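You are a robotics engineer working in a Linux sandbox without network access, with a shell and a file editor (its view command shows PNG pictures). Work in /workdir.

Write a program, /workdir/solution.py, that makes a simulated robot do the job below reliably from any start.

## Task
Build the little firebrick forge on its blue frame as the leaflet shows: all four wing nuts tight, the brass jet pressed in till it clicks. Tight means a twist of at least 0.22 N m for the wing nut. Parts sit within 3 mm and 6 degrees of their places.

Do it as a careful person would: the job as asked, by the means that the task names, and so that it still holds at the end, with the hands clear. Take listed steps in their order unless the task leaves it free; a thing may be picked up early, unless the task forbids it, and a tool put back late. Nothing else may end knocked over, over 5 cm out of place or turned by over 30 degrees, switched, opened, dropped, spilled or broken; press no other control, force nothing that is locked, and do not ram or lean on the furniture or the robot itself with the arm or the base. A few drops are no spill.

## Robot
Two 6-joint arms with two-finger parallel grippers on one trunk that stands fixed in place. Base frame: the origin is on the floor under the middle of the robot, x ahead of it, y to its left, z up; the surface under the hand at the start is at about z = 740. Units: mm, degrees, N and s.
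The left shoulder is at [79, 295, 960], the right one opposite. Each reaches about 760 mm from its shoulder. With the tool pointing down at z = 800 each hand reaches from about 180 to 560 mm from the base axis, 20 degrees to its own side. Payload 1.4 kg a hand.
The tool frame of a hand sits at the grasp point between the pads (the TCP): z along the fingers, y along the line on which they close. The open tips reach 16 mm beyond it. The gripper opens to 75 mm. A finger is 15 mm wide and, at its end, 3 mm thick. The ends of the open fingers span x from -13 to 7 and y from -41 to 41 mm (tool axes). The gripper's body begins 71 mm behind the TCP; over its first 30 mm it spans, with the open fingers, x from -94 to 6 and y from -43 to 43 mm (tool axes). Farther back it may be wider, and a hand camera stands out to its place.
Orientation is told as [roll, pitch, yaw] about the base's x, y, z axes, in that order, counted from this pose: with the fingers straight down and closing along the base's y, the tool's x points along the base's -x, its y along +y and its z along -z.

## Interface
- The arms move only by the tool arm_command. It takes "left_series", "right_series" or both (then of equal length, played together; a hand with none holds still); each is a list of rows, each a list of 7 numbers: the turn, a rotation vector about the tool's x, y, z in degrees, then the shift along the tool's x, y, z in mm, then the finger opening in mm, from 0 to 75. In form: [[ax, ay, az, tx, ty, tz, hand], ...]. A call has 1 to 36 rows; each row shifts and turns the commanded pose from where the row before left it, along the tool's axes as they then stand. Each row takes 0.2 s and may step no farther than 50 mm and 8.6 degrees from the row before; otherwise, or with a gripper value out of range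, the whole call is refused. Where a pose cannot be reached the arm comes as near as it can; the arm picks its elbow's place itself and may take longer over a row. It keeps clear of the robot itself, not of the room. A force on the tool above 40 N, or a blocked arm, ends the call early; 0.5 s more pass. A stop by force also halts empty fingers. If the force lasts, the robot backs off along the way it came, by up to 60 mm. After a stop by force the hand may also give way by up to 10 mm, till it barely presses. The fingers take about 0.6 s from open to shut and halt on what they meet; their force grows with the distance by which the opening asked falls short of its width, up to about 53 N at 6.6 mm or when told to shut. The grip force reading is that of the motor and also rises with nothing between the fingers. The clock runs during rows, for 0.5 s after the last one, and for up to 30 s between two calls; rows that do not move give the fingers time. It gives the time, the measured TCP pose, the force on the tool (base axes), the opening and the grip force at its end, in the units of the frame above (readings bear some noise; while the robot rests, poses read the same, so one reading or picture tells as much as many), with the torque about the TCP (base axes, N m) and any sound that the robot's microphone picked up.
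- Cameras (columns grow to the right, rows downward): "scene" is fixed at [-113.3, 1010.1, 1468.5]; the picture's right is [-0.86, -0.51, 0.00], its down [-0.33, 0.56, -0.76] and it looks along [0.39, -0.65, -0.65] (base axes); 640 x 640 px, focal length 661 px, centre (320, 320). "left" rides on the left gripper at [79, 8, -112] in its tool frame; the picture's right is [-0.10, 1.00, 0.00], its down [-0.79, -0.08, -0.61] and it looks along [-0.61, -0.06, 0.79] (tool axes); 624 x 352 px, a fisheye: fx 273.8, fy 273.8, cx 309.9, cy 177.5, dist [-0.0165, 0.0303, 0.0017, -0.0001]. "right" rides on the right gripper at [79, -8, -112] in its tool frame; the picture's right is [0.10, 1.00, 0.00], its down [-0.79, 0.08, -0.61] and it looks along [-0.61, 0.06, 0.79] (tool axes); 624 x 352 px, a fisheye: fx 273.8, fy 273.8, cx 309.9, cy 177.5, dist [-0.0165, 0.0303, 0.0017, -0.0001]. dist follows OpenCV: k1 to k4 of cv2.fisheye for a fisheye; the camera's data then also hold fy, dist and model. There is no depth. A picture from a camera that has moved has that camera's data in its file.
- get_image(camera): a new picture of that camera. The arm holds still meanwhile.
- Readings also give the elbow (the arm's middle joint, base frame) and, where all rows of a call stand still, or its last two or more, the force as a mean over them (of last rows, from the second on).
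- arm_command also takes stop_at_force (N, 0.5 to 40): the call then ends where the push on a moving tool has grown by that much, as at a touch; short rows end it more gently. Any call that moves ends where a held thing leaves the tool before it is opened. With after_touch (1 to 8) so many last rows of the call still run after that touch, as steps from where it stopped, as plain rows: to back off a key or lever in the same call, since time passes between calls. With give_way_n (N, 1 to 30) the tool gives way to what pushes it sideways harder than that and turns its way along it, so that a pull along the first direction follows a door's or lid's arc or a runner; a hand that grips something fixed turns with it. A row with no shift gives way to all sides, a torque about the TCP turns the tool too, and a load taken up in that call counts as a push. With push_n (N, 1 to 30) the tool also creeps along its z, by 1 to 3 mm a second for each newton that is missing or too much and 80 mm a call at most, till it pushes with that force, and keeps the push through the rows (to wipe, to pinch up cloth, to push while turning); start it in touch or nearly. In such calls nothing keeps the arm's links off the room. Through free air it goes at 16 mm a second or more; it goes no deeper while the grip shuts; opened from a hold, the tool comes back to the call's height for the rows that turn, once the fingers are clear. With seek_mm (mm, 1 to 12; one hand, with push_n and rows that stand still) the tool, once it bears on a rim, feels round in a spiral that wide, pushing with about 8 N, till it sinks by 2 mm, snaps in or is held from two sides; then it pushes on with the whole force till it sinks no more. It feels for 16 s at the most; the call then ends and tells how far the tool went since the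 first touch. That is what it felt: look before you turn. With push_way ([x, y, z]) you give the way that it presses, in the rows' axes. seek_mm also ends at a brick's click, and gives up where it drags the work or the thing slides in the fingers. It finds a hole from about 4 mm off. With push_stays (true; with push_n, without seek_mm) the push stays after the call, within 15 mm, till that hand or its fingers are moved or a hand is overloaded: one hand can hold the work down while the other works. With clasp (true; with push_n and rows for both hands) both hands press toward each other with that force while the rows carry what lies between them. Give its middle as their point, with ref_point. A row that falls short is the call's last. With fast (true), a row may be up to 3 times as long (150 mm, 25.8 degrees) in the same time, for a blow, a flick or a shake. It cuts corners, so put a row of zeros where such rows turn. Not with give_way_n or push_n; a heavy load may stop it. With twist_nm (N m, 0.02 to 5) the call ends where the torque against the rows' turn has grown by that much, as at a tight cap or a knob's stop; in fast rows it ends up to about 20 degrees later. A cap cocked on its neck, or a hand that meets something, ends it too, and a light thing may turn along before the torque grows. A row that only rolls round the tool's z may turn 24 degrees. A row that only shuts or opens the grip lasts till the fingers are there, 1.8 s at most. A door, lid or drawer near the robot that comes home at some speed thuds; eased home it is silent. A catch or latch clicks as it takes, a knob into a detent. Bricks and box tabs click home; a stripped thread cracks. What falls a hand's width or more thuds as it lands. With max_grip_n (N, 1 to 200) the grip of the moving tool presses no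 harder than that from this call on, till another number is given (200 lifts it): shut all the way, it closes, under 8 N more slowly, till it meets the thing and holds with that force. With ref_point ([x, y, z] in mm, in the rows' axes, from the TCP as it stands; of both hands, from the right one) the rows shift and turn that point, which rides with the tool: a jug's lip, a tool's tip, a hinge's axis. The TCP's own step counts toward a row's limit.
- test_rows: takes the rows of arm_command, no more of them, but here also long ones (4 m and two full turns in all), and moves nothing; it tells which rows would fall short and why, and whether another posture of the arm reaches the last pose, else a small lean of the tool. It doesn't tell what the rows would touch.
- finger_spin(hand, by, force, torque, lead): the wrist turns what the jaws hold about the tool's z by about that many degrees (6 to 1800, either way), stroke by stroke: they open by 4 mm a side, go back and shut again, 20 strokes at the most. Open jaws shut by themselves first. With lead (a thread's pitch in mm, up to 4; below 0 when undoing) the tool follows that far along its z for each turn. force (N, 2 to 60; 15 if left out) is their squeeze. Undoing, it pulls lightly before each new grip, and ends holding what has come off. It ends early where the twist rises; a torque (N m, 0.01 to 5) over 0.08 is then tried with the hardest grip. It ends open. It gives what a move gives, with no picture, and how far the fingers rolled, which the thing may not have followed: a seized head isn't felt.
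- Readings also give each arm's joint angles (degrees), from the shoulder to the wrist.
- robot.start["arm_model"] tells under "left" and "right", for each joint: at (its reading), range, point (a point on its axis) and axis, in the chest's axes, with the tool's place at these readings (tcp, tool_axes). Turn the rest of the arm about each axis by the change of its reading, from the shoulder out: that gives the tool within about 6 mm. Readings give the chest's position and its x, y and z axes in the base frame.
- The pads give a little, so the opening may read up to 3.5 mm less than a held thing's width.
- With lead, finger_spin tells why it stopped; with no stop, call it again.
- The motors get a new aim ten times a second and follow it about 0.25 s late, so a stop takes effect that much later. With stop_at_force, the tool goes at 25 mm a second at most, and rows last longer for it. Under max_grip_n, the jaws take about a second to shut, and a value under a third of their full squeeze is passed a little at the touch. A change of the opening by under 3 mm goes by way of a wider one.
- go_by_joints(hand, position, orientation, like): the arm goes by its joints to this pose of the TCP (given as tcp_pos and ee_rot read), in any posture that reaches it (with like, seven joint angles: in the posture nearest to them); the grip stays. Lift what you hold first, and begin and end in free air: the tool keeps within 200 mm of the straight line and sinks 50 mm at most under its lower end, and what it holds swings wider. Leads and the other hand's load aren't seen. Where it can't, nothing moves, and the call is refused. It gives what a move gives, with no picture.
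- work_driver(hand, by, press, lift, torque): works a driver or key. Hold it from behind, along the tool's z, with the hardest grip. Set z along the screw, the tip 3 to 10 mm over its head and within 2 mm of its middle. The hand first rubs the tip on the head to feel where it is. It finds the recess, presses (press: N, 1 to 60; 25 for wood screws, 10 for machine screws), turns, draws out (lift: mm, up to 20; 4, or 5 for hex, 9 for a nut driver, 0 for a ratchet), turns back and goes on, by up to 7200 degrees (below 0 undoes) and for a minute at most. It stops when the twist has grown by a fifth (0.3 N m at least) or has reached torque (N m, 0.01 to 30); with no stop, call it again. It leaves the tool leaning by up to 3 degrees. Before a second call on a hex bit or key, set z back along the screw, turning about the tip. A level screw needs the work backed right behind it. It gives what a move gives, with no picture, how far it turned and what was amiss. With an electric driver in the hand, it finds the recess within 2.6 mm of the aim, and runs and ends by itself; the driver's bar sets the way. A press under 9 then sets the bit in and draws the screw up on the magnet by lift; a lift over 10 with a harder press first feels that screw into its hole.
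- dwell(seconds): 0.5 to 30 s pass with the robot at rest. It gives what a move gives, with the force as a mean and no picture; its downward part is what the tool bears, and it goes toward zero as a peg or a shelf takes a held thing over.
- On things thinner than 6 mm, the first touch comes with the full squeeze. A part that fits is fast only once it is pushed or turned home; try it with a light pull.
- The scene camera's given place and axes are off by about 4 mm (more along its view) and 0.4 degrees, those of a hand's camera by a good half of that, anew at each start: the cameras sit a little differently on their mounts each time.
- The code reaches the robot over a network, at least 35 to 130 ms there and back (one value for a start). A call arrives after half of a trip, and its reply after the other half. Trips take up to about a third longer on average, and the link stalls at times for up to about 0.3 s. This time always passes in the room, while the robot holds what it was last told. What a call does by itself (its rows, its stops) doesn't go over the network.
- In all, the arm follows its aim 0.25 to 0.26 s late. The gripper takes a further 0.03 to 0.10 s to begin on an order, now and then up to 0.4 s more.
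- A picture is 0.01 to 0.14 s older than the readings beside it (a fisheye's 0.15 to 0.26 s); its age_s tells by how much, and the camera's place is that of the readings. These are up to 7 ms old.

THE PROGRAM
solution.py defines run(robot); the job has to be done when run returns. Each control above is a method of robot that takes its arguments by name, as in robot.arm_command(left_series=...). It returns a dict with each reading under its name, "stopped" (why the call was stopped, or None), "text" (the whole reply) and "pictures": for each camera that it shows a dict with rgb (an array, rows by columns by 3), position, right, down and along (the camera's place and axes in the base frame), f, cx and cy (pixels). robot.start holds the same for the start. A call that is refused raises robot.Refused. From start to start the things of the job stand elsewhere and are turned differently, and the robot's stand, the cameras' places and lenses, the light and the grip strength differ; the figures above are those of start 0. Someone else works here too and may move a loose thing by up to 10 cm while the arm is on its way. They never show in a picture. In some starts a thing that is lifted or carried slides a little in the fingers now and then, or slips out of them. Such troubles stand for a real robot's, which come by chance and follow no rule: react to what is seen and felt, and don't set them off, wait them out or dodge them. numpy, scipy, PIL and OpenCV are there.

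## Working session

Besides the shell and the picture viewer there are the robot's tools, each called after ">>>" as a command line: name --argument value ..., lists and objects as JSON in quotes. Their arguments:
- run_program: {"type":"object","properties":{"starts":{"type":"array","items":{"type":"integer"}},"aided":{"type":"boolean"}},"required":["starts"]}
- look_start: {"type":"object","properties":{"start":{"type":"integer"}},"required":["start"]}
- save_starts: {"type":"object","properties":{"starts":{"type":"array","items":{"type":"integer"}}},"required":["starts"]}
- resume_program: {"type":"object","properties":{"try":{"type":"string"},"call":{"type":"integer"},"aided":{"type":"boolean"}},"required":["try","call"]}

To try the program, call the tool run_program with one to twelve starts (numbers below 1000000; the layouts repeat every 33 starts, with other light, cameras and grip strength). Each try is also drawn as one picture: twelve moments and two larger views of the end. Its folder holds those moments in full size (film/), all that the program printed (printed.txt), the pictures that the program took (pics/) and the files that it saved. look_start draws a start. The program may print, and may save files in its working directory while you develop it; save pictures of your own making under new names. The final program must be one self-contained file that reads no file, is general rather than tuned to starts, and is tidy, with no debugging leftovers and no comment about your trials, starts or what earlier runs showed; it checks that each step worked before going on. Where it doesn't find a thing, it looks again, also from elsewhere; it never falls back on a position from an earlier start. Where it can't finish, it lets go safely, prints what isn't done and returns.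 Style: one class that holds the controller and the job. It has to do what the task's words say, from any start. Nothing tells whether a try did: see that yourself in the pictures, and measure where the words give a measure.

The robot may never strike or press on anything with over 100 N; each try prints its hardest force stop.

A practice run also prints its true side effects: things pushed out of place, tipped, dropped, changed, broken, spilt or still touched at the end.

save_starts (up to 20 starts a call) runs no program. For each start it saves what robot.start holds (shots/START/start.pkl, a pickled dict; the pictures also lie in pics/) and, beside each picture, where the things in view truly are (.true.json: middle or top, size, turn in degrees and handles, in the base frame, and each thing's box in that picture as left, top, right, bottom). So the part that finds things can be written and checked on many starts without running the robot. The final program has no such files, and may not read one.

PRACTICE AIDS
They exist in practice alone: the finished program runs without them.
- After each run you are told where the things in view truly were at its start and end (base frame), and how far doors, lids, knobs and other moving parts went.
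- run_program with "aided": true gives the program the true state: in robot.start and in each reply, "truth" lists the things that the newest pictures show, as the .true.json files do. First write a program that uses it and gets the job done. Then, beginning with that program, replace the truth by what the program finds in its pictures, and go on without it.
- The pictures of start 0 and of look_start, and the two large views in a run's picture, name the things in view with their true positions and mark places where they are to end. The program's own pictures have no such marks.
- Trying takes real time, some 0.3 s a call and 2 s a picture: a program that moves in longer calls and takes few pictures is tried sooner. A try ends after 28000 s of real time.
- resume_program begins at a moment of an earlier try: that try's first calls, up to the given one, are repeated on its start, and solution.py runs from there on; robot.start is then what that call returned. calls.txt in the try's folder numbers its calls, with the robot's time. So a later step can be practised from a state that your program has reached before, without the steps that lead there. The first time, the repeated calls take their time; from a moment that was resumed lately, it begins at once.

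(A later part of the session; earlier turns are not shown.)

```bash
cd /workdir; cat src/i_handle*
```

```text
    # ------------------------------------------------------------ picking up and putting down

    def check_grip(self, arm):
        thing = arm.held
        if thing and arm.opening < thing.hold.least:
            arm.held = None
            self.attach(thing, None)
            thing.misses = 9
            raise Setback(f'the {thing.kind} is not in the hand')

    def check_place(self, arm, thing, pose):
        """Makes sure that a thing is at about this pose, unless the robot's trunk hides it."""
        seen = self.observe(arm, thing)
        if (not seen and (pose[0, 3] > 240 or thing.fit and thing.fit.count > 40)
                or norm((self.where(thing) - pose)[:3, 3]) > 10):
            thing.misses += 2
            if not seen:
                self.distrust(thing)
            raise Setback(f'the {thing.kind} is not where it was')

    def pick(self, arm, thing, tool, opening):
        """Takes a thing, with the hand at the tool pose, and lifts it."""
        hold = thing.hold = self.hold_for(thing)
        grasp = inverse(self.where(thing)) @ tool
        self.trace('PICK', thing.kind, arm.hand, tool[:3, 3], 'tilt %.0f' % (180 - lean(tool)), apply(grasp, FINGERTIP), self.posture(arm, tool)[0])
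        arm.grip = arm.opening = min(opening, 75)
        self.reach(arm, shift(*hold.rise * self.upward(thing)) @ tool)
        self.check_place(arm, thing, tool @ inverse(grasp))
        above = shift(*(hold.rise - 4) * self.upward(thing))
        self.settle(arm, above @ self.where(thing) @ grasp, 2.5, height=6, twist=3)
        self.glide(arm, shift(z=1) @ self.where(thing) @ grasp)
        if SHAPES[thing.kind].radius < 50 or thing.kind == 'bar':
            self.observe(arm, thing, NUDGE)
        if self.settle(arm, self.where(thing) @ grasp, 1 + SHAPES[thing.kind].radius / 50) > 7:
            self.distrust(thing)
            raise Setback(f'the hand does not get down to the {thing.kind}')
        if SHAPES[thing.kind].radius < 46:
            self.grip(arm, 0, max_grip_n=10)
        self.grip(arm, 0, max_grip_n=200)
        self.trace('  grip', arm.opening)
        if arm.opening > (40 if opening == HOLDS['nut'].wide else hold.most):
            self.distrust(thing)
            raise Setback(f'the fingers have caught the {thing.kind} badly')
        self.attach(thing, arm)
        arm.held = thing
        self.check_grip(arm)
        self.square_up(thing, arm.opening)
        self.lift(arm, hold.rise)
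        self.inspect(arm, SLIP / 4)

    def distrust(self, thing):
        """Doubts the place of a thing that a hand has fumbled; if that goes on, gives it up."""
        thing.doubt += SHOVE
        if self.whim and norm((self.where(thing) - self.where(self.frame))[:2, 3]) > 110:
            self.lose(thing)

    def square_up(self, thing, opening):
        """Allows for the closing fingers having centred a thing and turned it their way."""
        pose, pad = thing.pose, shift(*FINGERTIP)
        spin = np.cross(pose[:3, 2], pose[:3, 2] * (1, 0, 1))
        if thing.kind == 'nut':
            slant = wrap(np.degrees(np.arctan2(pose[1, 0], pose[1, 1])), 180)
            most = 2.4 * max(opening, 9) - 20 if opening < 34 else 90
            pose = pose @ turn('z', np.clip(slant, -most, most) - slant)
        elif SHAPES[thing.kind].period:
            across = pose[:3, np.abs(pose[1, :3]).argmax()]
            spin = np.arcsin(np.cross(across, EY)) * np.sign(across[1])
        pose = pad @ motion(np.r_[0, 0, 0, spin]) @ inverse(pad) @ pose
        thing.pose = shift(y=-apply(pose, SHAPES[thing.kind].centre)[1]) @ pose

    def inspect(self, arm, doubt=SLIP / 16):
        """Checks that the hand still holds its thing, and sees how."""
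        self.check_grip(arm)
        before = arm.held.pose  # dev
        self.observe(arm, arm.held, doubt)
        self.trace('  inhand', step_between(before, arm.held.pose) / (1, 1, 1, DEG, DEG, DEG))

    def aligned(self, thing, target):
        """The target pose, turned as the thing's symmetry allows to be nearest to the thing."""
        yaw = heading(inverse(target) @ self.where(thing))
        if thing.kind == 'nut' or not SHAPES[thing.kind].period:
            return target @ turn('z', yaw)
        return target @ turn('z', yaw - wrap(yaw, 180))

    def misfit(self, thing, target):
        """How far a thing is off the target, in mm and degrees, in the target's axes."""
        goal = self.aligned(thing, target)
        step = step_between(goal, self.where(thing)).reshape(2, 3) @ (inverse(target) @ goal)[:3, :3].T
        return step[0], step[1] / DEG

    def tool_for(self, arm, target, up=0.):
        return shift(z=up) @ self.aligned(arm.held, target) @ inverse(arm.held.pose)

    def landing(self, arm, target, way):
        """The best tool pose to put the held thing at the target by this way, or None."""
        tools = alike(arm.held.kind, target) @ inverse(arm.held.pose)
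        merit = self.merits(arm, tools, way, arm.opening + 4,
                            self.obstacles(arm, partner=False), -1.5, -1)
        return tools[merit.argmax()] if merit.max() > -np.inf else None

    def bring(self, arm, target, way):
        """Carries the held thing to the top of a way that leads down to the target."""
        tool = self.landing(arm, target, way)
        if tool is None:
            raise Setback(f'the {arm.held.kind} sits badly in the hand')
        self.trace('BRING', target[:3, 3], self.posture(arm, tool)[0])
        self.reach(arm, way[-1] @ tool)
        self.inspect(arm, SLIP / 4)

    def hover(self, arm, target, up, within, height=1.3):
        """Holds the thing that far above the target."""
        goal, form = self.tool_for(arm, target, up), SHAPES[arm.held.kind]
        if norm(step_between(arm.tool, goal) * (1, 1, 1, 100, 100, 100)) > 7:
            self.glide(arm, goal)
        self.settle(arm, goal, within, arm.held.pose[:3, 3], height, within / form.high[0] / DEG)

    def sink(self, arm, target, heights, force):
        """Takes the thing to these heights above the target in turn, and presses it down."""
        poses = [arm.tool] + [self.tool_for(arm, target, up) for up in heights]
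        rows = [row for start, goal in zip(poses, poses[1:])
                for row in self.straight_rows(arm, goal, 9., start=start)]
        press = self.thrust(arm, self.where(arm.held)[:3, 3], -force * EZ)
        self.play({arm: [*rows, rows[-1] + press / 2, rows[-1] + press]})
        self.inspect(arm)

    def release(self, arm, parent=None):
        """Lets the held thing go where it stands and draws the hand clear of it."""
        thing, hold, obstacles = arm.held, HOLDS[arm.held.kind], self.obstacles(arm)
        room = {slack: self.clearance(arm, hold.way @ arm.tool, arm.opening + slack, obstacles,
                                      far=4.).min() for slack in (4.5, 8, 12, 16)}
        slack = max(slack for slack in room if room[slack] > room[4.5] - .5)
        if slack < 8 or thing.kind not in BRICKS:
            self.relax(arm)
        self.attach(thing, parent)
        arm.held = None
        self.grip(arm, arm.opening + slack)
        if abs(arm.tool[2, 1]) > .5:
            self.lift(arm, 30, 6., -arm.tool[:3, 2])
        self.lift(arm, hold.rise, 10.)
        thing.doubt = spread(1.5, 1, 1.5, 1.5)
        self.trace('  released', arm.opening)

    def set_down(self, arm, spot):
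        thing = arm.held
        self.bring(arm, spot, course(25 * EZ))
        self.hover(arm, spot, 4, 3, 2.5)
        self.sink(arm, spot, [-1.5], 1.5)
        self.release(arm)
        self.observe(arm)
        self.level(thing, TABLE_Z)
        if lean(spot) > 1 or thing.fit and thing.fit.met < .6:
            self.lose(thing)
            self.search(thing.kind)

    def put_aside(self, arm, *chosen, reserved=()):
        """Sets the held thing down at the chosen spot, or else at a free one, upright if it can."""
        thing = arm.held
        hanging = [resting(thing.kind, turn('y', -tilt) @ DOWN @ thing.pose) for tilt in (15, 45)]
        free = (self.free_spots(thing, stance, [arm], reserved)
                for stance in (np.eye(4), *hanging, shift(z=12) @ hanging[0]))
        for spot in itertools.chain(chosen, *(itertools.islice(spots, 150) for spots in free)):
            if self.landing(arm, spot, course(25 * EZ)) is not None:
                return self.set_down(arm, spot)
        raise Setback(f'no room to put the {thing.kind} down')

    def let_down(self, arm):
        """Lowers the held thing onto whatever is under it, and lets it go."""
        poses, load = shift(z=-np.arange(0, 400, 3)) @ arm.tool, (SHAPES[arm.held.kind], arm.held.pose)
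        room = self.clearance(arm, poses, arm.opening, self.obstacles(arm), load)
        self.glide(arm, poses[((room < 0) | (self.posture(arm, poses)[1] < 0))[1:].argmax()])
        self.release(arm)

    def empty_hands(self):
        for arm in self.arms:
            if arm.held:
                self.put_aside(arm)

    def level(self, thing, z):
        """Takes in that a thing stands flat at this height, unless it is seen not to."""
        pose = self.where(thing)
        if lean(pose) < 6 and abs(pose[2, 3] - z) < 4.5:
            step = step_between(pose, shift(*pose[:2, 3], z) @ turn('z', heading(pose)))
            information = np.diag([0, 0, 25, 1e6, 1e6, 0])
            self.unsettle(thing, spread(.1 + abs(step[2]), 3, 3, lean(pose) / 2))
            self.learn(self.gain(thing), information, information @ step)
            self.sight(self.views[-1], thing)

    def rake(self, thing, stroke):
        """Pushes a part along by that stroke with the shut fingers. Tells whether it could."""
        form, pose, ahead = SHAPES[thing.kind], self.where(thing), unit(stroke)
        points, across, plans = apply(pose, form.hull), np.cross(EZ, ahead), []
        side, cant, yaw, tilt = np.mgrid[-.18:.19:.09, -40:42:4, 0:360:45, -48:49:12].reshape(4, -1)
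        middle = apply(pose, form.centre) + (3.5 - np.ptp(points[:, 2]) / 4) * EZ
        tips = (middle + np.outer(side * np.ptp(points @ across), across)
                - np.arange(form.radius + 14, 0, -1)[:, None, None] * ahead)
        tips = tips[(distance(form.solids, apply(inverse(pose), tips)) < 12).argmax(0), range(len(side))]
        starts, ends = (shift(*(tips + part * stroke).T) @ turn('z', np.arctan2(*ahead[1::-1]) / DEG)
                        @ turn('y', cant * (1 - .4 * part)) @ turn('x', tilt) @ turn('z', yaw)
                        @ DOWN @ shift(*-FINGERTIP) for part in (0, 1))
        up = (points[:, 2].max() - middle[2] + 12) * EZ
        way = course(up, up + 24 * (ahead + EZ))
        for arm in self.arms:
            others = self.obstacles(arm, [thing], False)
            merit = (self.merits(arm, starts, way, 0, [*others, (form, pose)]) - np.abs(cant) / 8
                     + self.merits(arm, ends, course(up), 0, others) - 25 * np.abs(side))
            plans.append((merit.max(), arm, starts[merit.argmax()], ends[merit.argmax()]))
        merit, arm, tool, end = max(plans, key=lambda plan: plan[0])
        self.trace('RAKE', thing.kind, pose[:2, 3], stroke, arm.hand, merit, 'tilt %.0f' % (180 - lean(tool)), self.posture(arm, tool)[0])
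        if merit == -np.inf:
            return False
        arm.grip = arm.opening = 0
        self.reach(arm, way[-1] @ tool)
        self.check_place(arm, thing, pose)
        self.glide(arm, shift(*up) @ tool)
        self.glide(arm, tool)
        self.settle(arm, tool, 3)
        rows = self.straight_rows(arm, end, 7.)
        push = self.thrust(arm, apply(tool, FINGERTIP), form.weight * (.8 * ahead - .4 * EZ))
        self.play({arm: rows + push})
        drawn = max((apply(arm.tool, FINGERTIP) - apply(tool, FINGERTIP)) @ ahead - 6, 0)
        self.put(thing, shift(*drawn * ahead) @ pose, 2 * SHOVE)
        self.lift(arm, 30)
        self.trace('  raked', drawn)
        self.check_place(arm, thing, self.where(thing))
        self.trace('  now', self.where(thing)[:2, 3])
        return True

    def draw_off_trunk(self, bar):
        """Rakes a bar that lies close along the trunk away from it."""
        pose = self.where(bar)
        room = [(SHAPES['bar'], shift(x - pose[0, 3]) @ pose) for x in (224, 244, 264)]
        for other in self.touching(room, bar):
            if self.where(other)[0, 3] > pose[0, 3]:
                self.park(other, room, alone=True)
        self.rake(bar, (244 - pose[0, 3]) * EX)

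    def dislodge(self, thing):
        """Rakes a part that has fallen where it cannot be gripped into the open, if it can."""
        self.attach(thing, None)
        form, pose, frame = SHAPES[thing.kind], thing.pose, self.where(self.frame)
        bay = np.array([400, 280 * np.sign(pose[1, 3] - frame[1, 3])])
        strokes = [length * (frame @ turn('z', yaw))[:3, 0] * (1, 1, 0)
                   for length in (45, 85, 130) for yaw in np.arange(0, 360, 22.5)]
        others = self.obstacles(self.arms[0], [thing], False)[2:]
        for stroke in sorted(strokes, key=lambda s: 1.2 * norm(s) + norm(pose[:2, 3] + s[:2] - bay)):
            path = shift(*np.outer(stroke, np.linspace(0, 1, 7))) @ pose
            room = np.min([gaps(form, path, *other, 3.) for other in others], 0)
            thing.pose = path[-1]
            free = (room.min() > min(room[0], 0) - 3 and self.table_margin(path[-1, :3, 3]) > 40
                    and self.graspable(thing))
            thing.pose = pose
            if free and self.rake(thing, stroke):
                return True
        return False

    def park(self, thing, reserved=(), wanted=None, alone=False):
        """Moves a thing to a free spot, if it can; wanted tells each arm's holds to be allowed.

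        A fallen thing is turned toward upright on the way. Unless it is to be moved alone, what
        keeps the hands off it is moved first.
        """
        if self.by_the_trunk(thing):
            self.draw_off_trunk(thing)
        hold, usual = self.hold_for(thing), HOLDS[thing.kind]
        wanted = wanted or dict.fromkeys(self.arms, (usual.merits > -2) | (hold is not usual))
        forge = [body for body in reserved if body[0] is FORGE][-1:]
        searches = [(self.pickups, hold.width + 14), (self.askew, hold.wide)][:1 + (hold is usual)]
        for stance, (search, opening) in itertools.product(hold.goals, searches):
            found = {arm: search(arm, thing) for arm in self.arms}
            for arm in sorted(self.arms, key=lambda arm: -(found[arm][0] + hold.merits).max()):
                merit, tools = found[arm]
                merit[merit < (-30 if alone else -999)] = -np.inf
                taker = arm if wanted[arm].any() else self.other(arm)
                for spot in itertools.islice(self.free_spots(thing, stance, {arm, taker}, reserved),
                                             (24 if hold is usual else 60) * int(merit.max() > -np.inf)):
                    total = merit + hold.merits + self.options(
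                        arm, hold, spot @ hold.headings, hold.way, 14 if hold is usual else 6,
                        [thing], merit > -np.inf)[0]
                    if total.max() == -np.inf:
                        continue
                    after = spot if thing.kind == 'jet' else spot @ inverse(stance)
                    if (self.rightable(arm, thing, spot) if stance is hold.goals[-1] is not hold.goals[0]
                            else self.options(taker, usual, after @ usual.headings, usual.way, 20,
                                              [thing], wanted[taker], forge)[0].max() > -np.inf):
                        self.trace('PARK', thing.kind, spot[:2, 3], total.max(), lean(self.where(thing)), '->', lean(spot))
                        self.pick(arm, thing, tools[total.argmax()], opening)
                        self.put_aside(arm, spot, reserved=reserved)
                        return True
        return not alone and self.free_up(thing, reserved) and self.park(thing, reserved, wanted, True)

    def free_up(self, thing, reserved):
        """Parks what is in the way of the best hold on a thing. Tells whether anything was moved."""
        hold, movable = self.hold_for(thing), set(self.loose()) - set(self.of_kind('pipe'))
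        plans = [((merit + hold.merits).max(), arm, tools[(merit + hold.merits).argmax()])
                 for arm in self.arms for merit, tools in (self.pickups(arm, thing, but=movable),
                                                           self.askew(arm, thing, movable))]
        merit, arm, tool = max(plans, key=lambda plan: plan[0])
        return merit > -np.inf and self.clear(hold.way @ tool, hold.wide, thing, reserved)

    def clear(self, tools, opening, but, reserved=()):
        """Parks what a hand would touch at these poses. Tells whether anything was moved."""
        room = [body for tool in tools
                for body in [*self.hand_bodies(tool, opening), (CAMERA_ARM, tool)]]
        return any([self.park(other, [*room, *reserved], alone=True)
                    for other in self.touching(room, but) if other.kind != 'pipe'])

    def loose(self, *kinds):
        """The parts, of these kinds or of all, that are not built in."""
        return [thing for thing in self.of_kind(*kinds or HOLDS) if thing not in self.built]

    def plan_fetch(self, kind, target, way, but=()):
        """The best merit, arm, part and tool pose for a place, and the holds that suit the place."""
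        hold, plans, wanted = HOLDS[kind], [(-np.inf, None, None, None)], {}
        astray = [part for part in self.loose(kind) if norm((self.where(part) - target)[:3, 3]) < 40]
        for arm in self.arms:
            there = hold.merits + self.options(arm, hold, alike(kind, target), way, 4,
                                               [*but, *astray])[0]
            wanted[arm] = there > -np.inf
            for thing in astray or self.loose(kind):
                if self.hold_for(thing) is hold or kind == 'jet':
                    merit, tools = self.pickups(arm, thing, wanted[arm], but, hold=hold)
                    merit += there + self.whim * self.dice.normal(size=len(merit))
                    plans.append((merit.max(), arm, thing, tools[merit.argmax()]))
        return *max(plans, key=lambda plan: plan[0]), wanted

    def make_way(self, kind, target, way, wanted):
        """Moves a part that cannot be fetched as it lies, or else what hinders the hand at its place."""
        parts = sorted(self.loose(kind), key=lambda thing: self.where(thing)[0, 3])
        if np.any([*wanted.values()]) and any(self.park(part, wanted=wanted) for part in parts):
            return True
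        hold = HOLDS[kind]
        merit, _, part, tool, _ = self.plan_fetch(kind, target, way, self.loose())
        if merit > -np.inf:
            there = way[:, None] @ alike(kind, target) @ inverse(self.where(part)) @ tool
            if self.clear([*hold.way @ tool, *there.reshape(-1, 4, 4)], hold.width + 14, part):
                return True
        return any(self.dislodge(part) for part in parts)

    def fetch(self, kind, target, way):
        """Gets a loose part of this kind into a hand that can put it at the target."""
        for arm in self.arms:
            if arm.held and arm.held.kind == kind:
                return arm
        self.empty_hands()
        for _ in range(7):
            merit, arm, thing, tool, wanted = self.plan_fetch(kind, target, way)
            self.trace('FETCH', kind, merit, [int(wanted[arm].sum()) for arm in self.arms])
            if merit > -np.inf:
                self.pick(arm, thing, tool, HOLDS[kind].width + 14)
                return arm
            if not self.make_way(kind, target, way, wanted):
                break
        raise Setback(f'no way to bring a {kind} to its place')
```

```bash
cd /workdir; cat src/c_parts* src/h_plan*
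```

```text
# ---------------------------------------------------------------- the parts

# A tone is brightness, redness and blueness: logarithms, taken against the table's wood.
# A colour is how common it is, how much it scatters, and its tones from shade to full light.
COLOURS = {
    'wood': (4, 1, [(-1, .02, 0), (0, 0, 0), (.3, -.01, 0)]),
    'pale': (1, 1, [(-.4, -.07, .06), (.1, -.09, .09), (.9, -.16, .18), (.6, -.19, .25)]),
    'orange': (1, 1.1, [(-.7, .19, -.07), (-.3, .15, 0), (.3, .07, .07), (.75, .03, .11)]),
    'blue': (1, 2, [(-1.2, -.4, .45), (-.2, -.42, .48), (.3, -.42, .48)]),
    'grey': (1, 1.1, [(-.8, -.06, .13), (-.1, -.13, .24), (.3, -.17, .29), (.9, -.19, .3)]),
    'red': (1, 3, [(-1.8, .68, 0), (0, .56, .15)]),
    'brass': (1, 2.2, [(-1, .22, -.75), (-.45, .12, -.6), (0, .05, -.42), (.7, -.06, -.35)]),
    'teak': (2, 1, [(-.6, .11, -.1), (-.1, .07, -.04), (.2, .06, -.04)]),
    'black': (1, 1.5, [(-2, 0, .1), (-1.2, .02, .08), (-.75, -.08, .2)]),
}
TABLE_Z, TABLE_DEPTH, TABLE_LENGTH = 740., 710., 1310.
PLATE_TOP, BAR_TOP, STUD_TOP = 20., 151., 164.
STUDS = [(x, y) for y in (55., -55.) for x in (82., -82.)]
WING = [(7, 0), (17.9, 12), (18.7, 14.6), (17.4, 17.1), (14.7, 17.8), (12.4, 16.5), (5.8, 9)]
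WING_CUTS = np.array([(0, 5, 7), (9, 5.8, 15.2), (13, 9.3, 18.3), (17.1, 13.3, 17.4)])

# period: the turn after which a shape looks the same; heights: where its colour is looked for.
SHAPES = {
    'frame': shape(('blue', block((-95.2, 95.2), (-90.1, 90.1), (15.6, PLATE_TOP))
                    + block((76, 78.7), (-85.6, 85.6), (PLATE_TOP, 26.5))
                    + block((-78.7, -76), (-85.6, 85.6), (PLATE_TOP, 26.5))
                    + block((-77.5, 77.5), (84.2, 86.6), (PLATE_TOP, 38.8))),
                   ('grey', [lathe((3.9, PLATE_TOP), (3.9, STUD_TOP), x=x, y=y)[0]
                             for x, y in STUDS]),
                   spacing=2., period=360, heights=(18, 35), weight=19),
    'leaflet': shape(('pale', block((-2.6, 154), (-211, 211), (0, 266.8), ((151.1, 154), (-211, 211)))),
                     outline=[[(0, -211.3, 4.7), (151, -211.3, 266.8), (151, 211.3, 266.8),
                               (0, 211.3, 4.7), (0, -211.3, 4.7)]], spacing=4., period=360),
    'flat': shape(('pale', cuboid(150.2, 55.3, 32)),
                  spacing=1.5, period=180, heights=(10, 30), weight=1.6),
    'bored': shape(('pale', cuboid(150.2, 55.4, 32)), marks=[circle(15.3, 32)],
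                   spacing=1.5, period=180, heights=(10, 30), weight=1.5),
    'long': shape(('orange', cuboid(165, 38, 57)),
                  spacing=1.5, period=180, heights=(8, 54), weight=2.1),
    'short': shape(('orange', cuboid(70, 38, 56)),
                   spacing=1.5, period=180, heights=(8, 53), weight=.9),
    'bar': shape(('grey', cuboid(194.6, 24.7, 10)), marks=[circle(5, 10, 82), circle(5, 10, -82)],
                 spacing=1.5, period=180, heights=(7,), weight=3.6),
    'bell': shape(('red', lathe((14.8, 0), (14.8, 21), (24.9, 36), (24.9, 50.2))),
                  marks=[circle(21.9, 50.2)], period=0, heights=(10, 46), weight=.5),
    'nozzle': shape(('grey', lathe((12.2, 0), (14.5, 2.5), (14.5, 23.6), (21, 23.6), (21, 27.7),
                                   (15.1, 27.7), (15.1, 46))),
                    outline=[circle(12.2, 0), circle(21, 23.6), circle(21, 27.7),
                             circle(15.1, 27.7), circle(15.1, 46), circle(11.6, 46)],
                    period=0, heights=(10, 26, 43), weight=1.),
    'pipe': shape(('black', lathe((10.5, 0), (10.5, 85))), marks=[circle(7.7, 85)],
                  period=0, heights=(8, 42, 77), weight=1.),
    'rest': shape(('teak', cuboid(110, 49.6, 12) + lathe((9, 12), (9, 28), x=-30)
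                   + lathe((9, 12), (9, 28), x=30)), period=180, heights=(10,)),
    'jet': shape(('brass', lathe((1.2, 0), (3, 3.8), (3, 12.8), (6.9, 12.8), (7.4, 13.6),
                                 (7.4, 29.6), (6.9, 30.4), (3.6, 30.4), (4.3, 34.4), (4.3, 38.8),
                                 (3.4, 43.8))),
                 outline=[circle(1.2, 0), circle(6.9, 12.8), circle(6.9, 30.4), circle(3.6, 30.4),
                          circle(3.4, 43.8)],
                 spacing=.7, period=0, heights=(6, 21, 38), weight=.3),
    'nut': shape(('grey', lathe((7.1, 0), (7.1, 9.1)) + [
        block(s * a[1:], (-1.6, 1.6), (a[0], b[0]), top=(s * b[1:], (-1.6, 1.6)))[0]
        for s in (1, -1) for a, b in zip(WING_CUTS, WING_CUTS[1:])]),
        outline=[circle(7.1, 0), circle(7.1, 9.1), circle(4.1, 9.1)]
        + [[(s * x, y, z) for x, z in WING] for s in (1, -1) for y in (1.6, -1.6)],
        spacing=.7, period=180, heights=(7.5, 14.5), weight=.15),
}
COUNTS = {kind: {'flat': 5, 'long': 2, 'bar': 2, 'nut': 4}.get(kind, 1) for kind in SHAPES}


def place(kind, x, y, z, depth, *entry, gap=0.):
    """A place in the frame's axes. A part comes in by the corners of entry, the last one first,
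    and goes depth deep between guides, onto a stud or into a socket. A brick is set down gap
    beside its place, to leave room for a finger, and is then pushed home. Slack is how far off
    the part may seem, along and across, when it is let go."""
    slack = (1.2 + bool(depth), 2.8 if gap else 1.3) if kind in BRICKS else (4.5, 4.5)
    return Record(kind=kind, pose=shift(x, y, z) @ turn('z', 90 * (kind == 'long')), depth=depth,
                  entry=np.array(entry or [(0, 0, depth + 18)]), gap=gap, slack=np.array(slack),
                  done=False, tight=False)


def places(far):
    """The places in the leaflet's order; far is the side of the frame that is away from the robot."""
    return [place('flat', 0, 55, 20, 7, (0, -4, 13), (0, -42, 15)),
            place('flat', 0, 0, 20, 7, (0, -3, 14), (0, -3, 42), gap=-11),
            place('flat', 0, -55.5, 20, 7, (0, -3, 14), (0, -13, 42), gap=-11),
            place('long', 56.4, 0, 52, 0, (0, 0, 7), (-16, 0, 16)),
            place('long', -56.4, 0, 52, 0, (0, 0, 7), (16, 0, 16), (20, 0, 66)),
            place('short', 0, 63.5, 52, 57),
            place('flat', 0, 55.5 * far, 109, 0, (0, 0, 9), (0, -41 * far, 14)),
            place('bored', 0, 0, 109, 0, (0, 0, 9), (0, 0, 42), gap=-14 * far),
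            place('flat', 0, -55.5 * far, 109, 0, (0, 0, 9), (0, -27 * far, 14), gap=-14 * far),
            place('bar', 0, 55 * far, 141, 23), place('bar', 0, -55 * far, 141, 23),
            *[place('nut', x, y, 157.5, 5.9) for x, y in STUDS],
            place('nozzle', 0, 0, 117.3, 23.7), place('pipe', 0, 0, 143, 20),
            place('bell', 0, 0, 210, 18), place('jet', 0, 0, 247.3, 12.8)]


BRICKS = ('flat', 'bored', 'long', 'short')
TIGHT = .52     # N m, with a margin for the joints' friction
RESTS_ON = {'nozzle': 'bored', 'pipe': 'nozzle', 'bell': 'pipe', 'jet': 'bell'}
FORGE = shape(('blue', cuboid(200, 180, 170) + lathe((25, 170), (25, 290))), spacing=3.)

# Sections of a finger in the tool's axes: z, far x, near x, inner y, outer y.
FINGER = np.array([(-64, -94, 8, 2.8, 26), (-53, -94, 8, 2.8, 26), (-35.3, -54, 7.3, 2.8, 16.8),
                   (-12.3, -30.3, 6.8, .7, 7.7), (.7, -18, 6.5, -.1, 5.5), (16.5, -4.9, 6.2, 0, 2.9)])


def finger(side):
    cuts = FINGER * (1, 1, 1, side, side)
    solids = [block(a[1:3], a[3:], (a[0], b[0]), top=(b[1:3], b[3:]))[0]
              for a, b in zip(cuts, cuts[1:])]
    z, far, near, inner, outer = cuts[2:].T
    return shape(('black', solids), outline=[[*zip(far, inner, z), (near[-1], 0, z[-1]),
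                                              *np.c_[near, outer, z][::-1]]])


FINGERS = {side: finger(side) for side in (1, -1)}
PALM = shape(('black', block((-96, 12), (-45, 45), (-90, -62)) + lathe((30, -200), (30, -90), x=-44)),
             spacing=3.)
CAMERA_ARM = shape(('black', block((-16, 72), (-12, 12), (-127, -117))
                    + block((72, 97), (-19, 19), (-133, -109))), spacing=3.)
ARM_LINKS = [shape(('black', solids), spacing=10.) for solids in (
    lathe((45, -90), (45, 300)),
    block((-45, 280), (-40, 40), (-35, 100)),
    block((-35, 95), (-40, 40), (-110, 35)))]
CAMERA = {'left': motion([79.3, 7.6, -111.3, *np.radians([-28.44, -31.38, 91.78])]),
          'right': motion([79.3, -7.6, -111.3, *np.radians([-30.56, -27.72, 81.11])])}
# The trunk, with the margin that the robot keeps off it.
TRUNK = shape(('black', block((-110, 176), (-464, 464), (770, 859)) + lathe((70, 848), (90, 1500), x=-20)
               + [lathe((42, 848), (60, 1020), x=60, y=y)[0] for y in (300, -300)]), spacing=30.)
SLAB = shape(('wood', block((-2e3, 2e3), (-2e3, 2e3), (-2e3, 0))), spacing=1e3)

FINGERTIP = np.array([.6, 0, 16.5])


def holds(width, rise, heights, tilts, alongs=(0,), every=180, deepest=99.):
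    """Ways to hold a part: where the fingertips are on it, and how the hand leans."""
    height, tilt, along = np.array(list(itertools.product(heights, tilts, alongs)), float).T
    poses = (shift(along + np.minimum(.135 * (tilt - 15), deepest), 0,
                   height + 5.6 * np.abs(np.sin(tilt * DEG)))
             @ turn('y', -tilt) @ DOWN @ shift(*-FINGERTIP))
    return Record(width=width, least=width - 5, most=width + 4, wide=min(3.3 * width, 75),
                  rise=rise, way=course(rise * EZ), stance=np.eye(4), goals=[np.eye(4)],
                  poses=poses, headings=turn('z', np.arange(0, 360, every)),
                  merits=-((tilt - 15) / 22) ** 2 - (along / 25) ** 2 - (height - heights[0]) / 4)


def resting(kind, pose):
    """The pose of a part that is turned like this and rests on the origin."""
    form = SHAPES[kind]
    pose = shift(*-apply(pose, form.centre)) @ pose
    return shift(z=-apply(pose, np.vstack([form.hull, form.edges[:, :3]]))[:, 2].min()) @ pose


def tipped(kind, axis, angle):
    return resting(kind, turn(axis, angle) @ turn('z', 90 * (kind == 'nut')))


def fallen(kind, axis, angle, goals, width, height, alongs=(0,)):
    """Ways to hold a part that lies tipped by an angle. Let go at one of the goal angles, it falls
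    upright or nearer to it."""
    hold = holds(width, 34, (height,), range(-33, 55, 7), alongs)
    hold.stance, hold.least, hold.most, hold.wide = tipped(kind, axis, angle), 5, 72, min(4 * width, 75)
    hold.goals = [tipped(kind, axis, goal) for goal in (*goals, angle)]
    spot = shift(np.mean(alongs))
    hold.poses = np.vstack([inverse(hold.stance) @ spot @ T @ inverse(spot) @ hold.poses
                            for T in hold.headings])
    hold.merits, hold.headings = np.tile(hold.merits / 3, 2), hold.headings[:1]
    return hold


def alike(kind, target):
    """All poses of a part that do as well as the target pose; on a stud, a nut may stand any way."""
    on_stud = kind == 'nut' and target[2, 3] > TABLE_Z + BAR_TOP
    return target @ HOLDS['stud' if on_stud else kind].headings


BRICK_TILTS, BRICK_SPOTS = range(-26, 65, 9), (-64, -48, -36, -24, -12, 0, 16, 32)
ROUND_TILTS = (-27, -18, -9, 0, 10, 20, 28, 36, 44, 52, 60, 68)
HOLDS = {
    'flat': holds(55, 30, (16, 22.5), BRICK_TILTS, BRICK_SPOTS),
    'bored': holds(55, 30, (16,), BRICK_TILTS, BRICK_SPOTS),
    'long': holds(38, 34, (35, 43), BRICK_TILTS, BRICK_SPOTS),
    'short': holds(38, 32, (36, 42), BRICK_TILTS, (-22, -11, 0, 12)),
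    'bar': holds(24.7, 26, (3.2,), range(-24, 41, 8), (0, -14, -28)),
    'nut': holds(14, 32, (2.8,), (-26, -18, -11, -4, 4, 14, 22, 30, 38, 45, 50, 53.5)),
    'wings': holds(50, 28, (4.5,), (6, 14, 22, 30, 40), every=7.5),
    'push': holds(0, 34, (-12,), BRICK_TILTS, (5, -22, 28)),
    'stud': holds(8, 46, (132,), ROUND_TILTS, every=20),
    'nozzle': holds(30, 32, (33.5,), ROUND_TILTS, every=20),
    'pipe': holds(21, 46, (55,), ROUND_TILTS, every=20),
    'bell': holds(49.8, 34, (33,), ROUND_TILTS, every=20),
    'jet': holds(15, 44, (20,), (*ROUND_TILTS, 76), every=20, deepest=2.9),
}
FALLEN = {
    'flat': [fallen('flat', 'x', 90, (22, 40), 32, 38, (-40, -20, 0, 20, 40))],
    'bored': [fallen('bored', 'x', 90, (22, 40), 32, 38, (-30, 30))],
    'long': [fallen('long', 'x', 90, (21, 26), 57, 24, (-40, -20, 0, 20, 40))],
    'short': [fallen('short', 'x', 90, (21, 26), 56, 24), fallen('short', 'y', 90, (0, 25), 38, 45)],
    'nut': [fallen('nut', 'y', 90, (15, 30), 37, 1.7, (6,)),
            fallen('nut', 'y', 123, (43, 65), 37, 1.7, (5,))],
    'nozzle': [fallen('nozzle', 'y', 73, (0, 12), 42, 13, (2,)),
               fallen('nozzle', 'y', 108, (12, 20, 60), 42, 13, (2,)),
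               fallen('nozzle', 'y', 180, (95, 108), 42, 13)],
    'pipe': [fallen('pipe', 'y', 90, (0,), 21, 3, (10, 25))],
    'bell': [fallen('bell', 'y', 74, (0, 10), 49.8, 17, (17,)),
             fallen('bell', 'y', 180, (95, 115), 29.6, 34)],
    'jet': [fallen('jet', 'y', -90, (), 15, 1.9)],
}


def all_holds(kind):
    return [HOLDS['stud' if kind == 'frame' else kind], *FALLEN.get(kind, ())]

    # ------------------------------------------------------------ choosing holds

    def merits(self, arm, tools, way, opening, obstacles, least=1.5, leeway=1.):
        """How good each tool pose is to come down to by this way; -inf if it won't do."""
        stack = way[:, None] @ tools
        q, spare = self.posture(arm, stack)
        spare, room = spare.min(0), np.full(len(tools), 9.)
        for poses in [*stack, shift(z=30) @ stack[-1], shift(z=60) @ stack[-1]]:
            live = (spare > leeway) & (room > least)
            if live.any():
                room[live] = np.minimum(room[live], self.clearance(arm, poses[live], opening,
                                                                   obstacles, far=9.))
        merit = (room + .3 * np.minimum(spare, 12)
                 - (q[0, :, 4] / 35) ** 2 - (q[0, :, 5] / 110) ** 2)
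        return np.where((spare > leeway) & (room > least), merit, -np.inf)

    def options(self, arm, hold, poses, way, slack, but=(), wanted=True, more=()):
        """For each way to hold a part, the merit and the tool pose at the best of these poses."""
        tools = poses[:, None] @ hold.poses
        wanted = np.broadcast_to(wanted, tools.shape[:2])
        merit = np.full(tools.shape[:2], -np.inf)
        merit[wanted] = self.merits(arm, tools[wanted], way, hold.width + slack,
                                    [*self.obstacles(arm, but, partner=False), *more])
        return merit.max(0), tools[merit.argmax(0), np.arange(len(hold.poses))]

    def hold_for(self, thing):
        """The ways to hold a part as it lies."""
        return max(all_holds(thing.kind),
                   key=lambda hold: hold.stance[2, :3] @ self.where(thing)[2, :3])

    def upward(self, thing):
        """The way up from a part's underside, which is aslant if the part leans on something."""
        return self.where(thing)[:3, :3] @ self.hold_for(thing).stance[2, :3]

    def pickups(self, arm, thing, wanted=True, but=(), more=(), hold=None):
        hold, pose = hold or self.hold_for(thing), self.where(thing)
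        return self.options(arm, hold, pose @ hold.headings, course(hold.rise * self.upward(thing)),
                            14, [thing, *but], wanted,
                            [*more, *[(SHAPES[thing.kind], pose)] * int(lean(pose) > 15)])

    def graspable(self, thing, **surroundings):
        return any(self.pickups(arm, thing, **surroundings)[0].max() > -np.inf for arm in self.arms)

    def touching(self, bodies, but=None):
        """The loose parts that come near any of these shapes at their poses."""
        return [thing for thing in self.loose() if thing is not but and any(
            gaps(form, pose[None], SHAPES[thing.kind], self.where(thing), 6.)[0] < 5
            for form, pose in bodies)]

    def askew(self, arm, thing, but=()):
        """Like pickups, for a thing that the closing fingers have to turn their way."""
        hold, form, pose = self.hold_for(thing), SHAPES[thing.kind], self.where(thing)
        square = pose @ hold.headings[:2, None, None] @ hold.poses
        tips = apply(square, FINGERTIP[None]) if form.radius > 45 else apply(pose, form.centre[None])
        pivots = shift(*np.moveaxis(tips[..., 0, :], -1, 0))
        angles = np.array([10, 20, 28, 35, 42]) if form.radius > 45 else np.arange(10, 91, 10)
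        angles = np.r_[angles, -angles][:, None]
        turns = pivots @ turn('z', angles + np.zeros(square.shape[:3])) @ inverse(pivots)
        tools = (turns @ square).reshape(-1, len(hold.poses), 4, 4)
        obstacles = self.obstacles(arm, [thing, *but], partner=False)
        merit = self.merits(arm, tools.reshape(-1, 4, 4), hold.way, hold.wide,
                            obstacles + [(form, pose)])
        live = np.flatnonzero(merit > -np.inf)
        for other in obstacles[2:]:
            merit[live[gaps(form, turns.reshape(-1, 4, 4)[live] @ pose, *other, 3.) < 2]] -= 50
        inset = (form.high[0] - np.abs(apply(inverse(pose), tips[..., 0, :])[..., 0])
                 - form.high[1] * np.tan(np.abs(angles) * DEG))
        squirt = np.maximum(12 - inset, 0) * (form.radius > 45)
        merit = (merit.reshape(turns.shape[:3]) - np.abs(angles) / 5 - squirt).reshape(tools.shape[:2])
        return merit.max(0), tools[merit.argmax(0), np.arange(len(hold.poses))]

    def free_spots(self, thing, stance, arms, reserved):
        """Free poses on the table for a thing in a stance, those that suit these arms best first."""
        form = SHAPES[thing.kind]
        x, y, yaw = np.mgrid[self.table.front + 30:640:25, -520:600:25,
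                             0:360 if lean(stance) else form.period or 1:30].reshape(3, -1)
        poses = shift(x, y, TABLE_Z) @ turn('z', yaw) @ stance
        cost = (norm(poses[:, :2, 3] - self.where(thing)[:2, 3]) / 250
                + self.dice.uniform(0, 60, len(poses)) * bool(lean(stance)))
        for arm in arms:
            out = poses[:, :2, 3] - arm.base[:2]
            radial = np.abs((unit(out) * poses[:, :2, 0]).sum(1))
            cost += ((norm(out) - 350) / 90) ** 2 - radial * bool(form.period)
        corners = apply(poses, form.hull[:8])
        cost[(self.table_margin(corners).min(1) < 15) | (corners[..., 0].min(1) < 195)] = np.inf
        cost[y < self.table.right + 100] = np.inf
        others = [(SHAPES[t.kind], self.where(t)) for t in self.things if t is not thing]
        for other, pose in [*others, *reserved, (FORGE, self.where(self.frame))]:
            live = np.flatnonzero(cost < 12)
            room = gaps(form, poses[live], other, pose, 70.)
            cost[live] += np.where(room < 20, np.inf, (70 - room) / 70 * other.high[2] / 80)
        while cost.min() < 12:
            best = cost.argmin()
            yield poses[best]
            cost[np.hypot(x - x[best], y - y[best]) + np.abs(yaw - yaw[best]) < 45] = np.inf

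    def rightable(self, arm, thing, spot):
        """Whether an arm could turn a fallen part toward upright if it lay at this spot."""
        hold = self.hold_for(thing)
        here = self.options(arm, hold, spot @ hold.headings, hold.way, 20, [thing])[0]
        ends = shift(*spot[:2, 3], TABLE_Z) @ turn('z', np.arange(0, 360, 30)) @ hold.goals[-2]
        return self.options(arm, hold, ends, hold.way, 6, [thing], here > 3)[0].max() > 3

    def by_the_trunk(self, thing):
        """Whether the thing is a bar that lies so close along the trunk that it must be raked."""
        pose = self.where(thing)
        return (thing.kind == 'bar' and pose[0, 3] < 240 and abs(pose[0, 0]) < .7
                and not self.graspable(thing, but=self.things))

    def choose_site(self):
        """Where to build so that both hands reach: the pose, and the things that are in the way."""
        start = self.where(self.frame)
        yaw = heading(start) - np.clip(wrap(heading(start), 90), -26, 26)
        farthest = 400 + 25 * np.sin(yaw * DEG) ** 2
        nearest = 400 if any(map(self.by_the_trunk, self.things)) else max(self.table.front + 100, 350)
        x, y = np.mgrid[nearest:farthest + 21:10, -40:81:10].reshape(2, -1)
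        sites = shift(x, y, TABLE_Z) @ turn('z', yaw)
        cost = (norm(sites[:, :2, 3] - start[:2, 3]) / 300 + (y / 60) ** 4
                + (np.maximum(x - farthest + 20, 0) / 35) ** 2)
        sweeps = np.array([[start @ motion(step_between(start, site) * part)
                            for part in np.linspace(.15, 1, 7)] for site in sites])
        blocked = {}
        for thing in self.things:
            if thing is not self.frame:
                room = gaps(FORGE, sweeps.reshape(-1, 4, 4), SHAPES[thing.kind],
                            self.where(thing), 40.).reshape(len(sites), -1)
                blocked[thing] = room.min(1) < 9
                fixed = thing.kind in ('rest', 'pipe', 'leaflet')
                cost += blocked[thing] * (100 if fixed else 1) + fixed * (40 - room[:, -1]) / 20
        best = cost.argmin()
        return sweeps[best], [thing for thing in blocked if blocked[thing][best]]

    def stud_holds(self, site):
        """For each hand a tool pose, in the frame's axes, on one of two opposite studs."""
        hold, start, found = HOLDS['stud'], self.where(self.frame), {}
        for arm, stud in itertools.product(self.arms, STUDS):
            tools = ((shift(*stud) @ hold.headings)[:, None] @ hold.poses).reshape(-1, 4, 4)
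            merit = np.tile(hold.merits, len(hold.headings))
            for pose in (start, site):
                obstacles = self.obstacles(arm, [self.frame], False) + [(SHAPES['frame'], pose)]
                merit = merit + self.merits(arm, pose @ tools, hold.way, 36, obstacles)
            found[arm, stud] = merit.max(), tools[merit.argmax()]
        pairs = [{arm: found[arm, (arm.side * x, arm.side * y)] for arm in self.arms}
                 for x, y in STUDS if apply(site, np.array([x, y, 0]))[1] > site[1, 3]]
        best = max(pairs, key=lambda pair: sum(merit for merit, _ in pair.values()))
        if min(merit for merit, _ in best.values()) == -np.inf:
            raise Setback('the frame is out of reach')
        return {arm: tool for arm, (_, tool) in best.items()}
```

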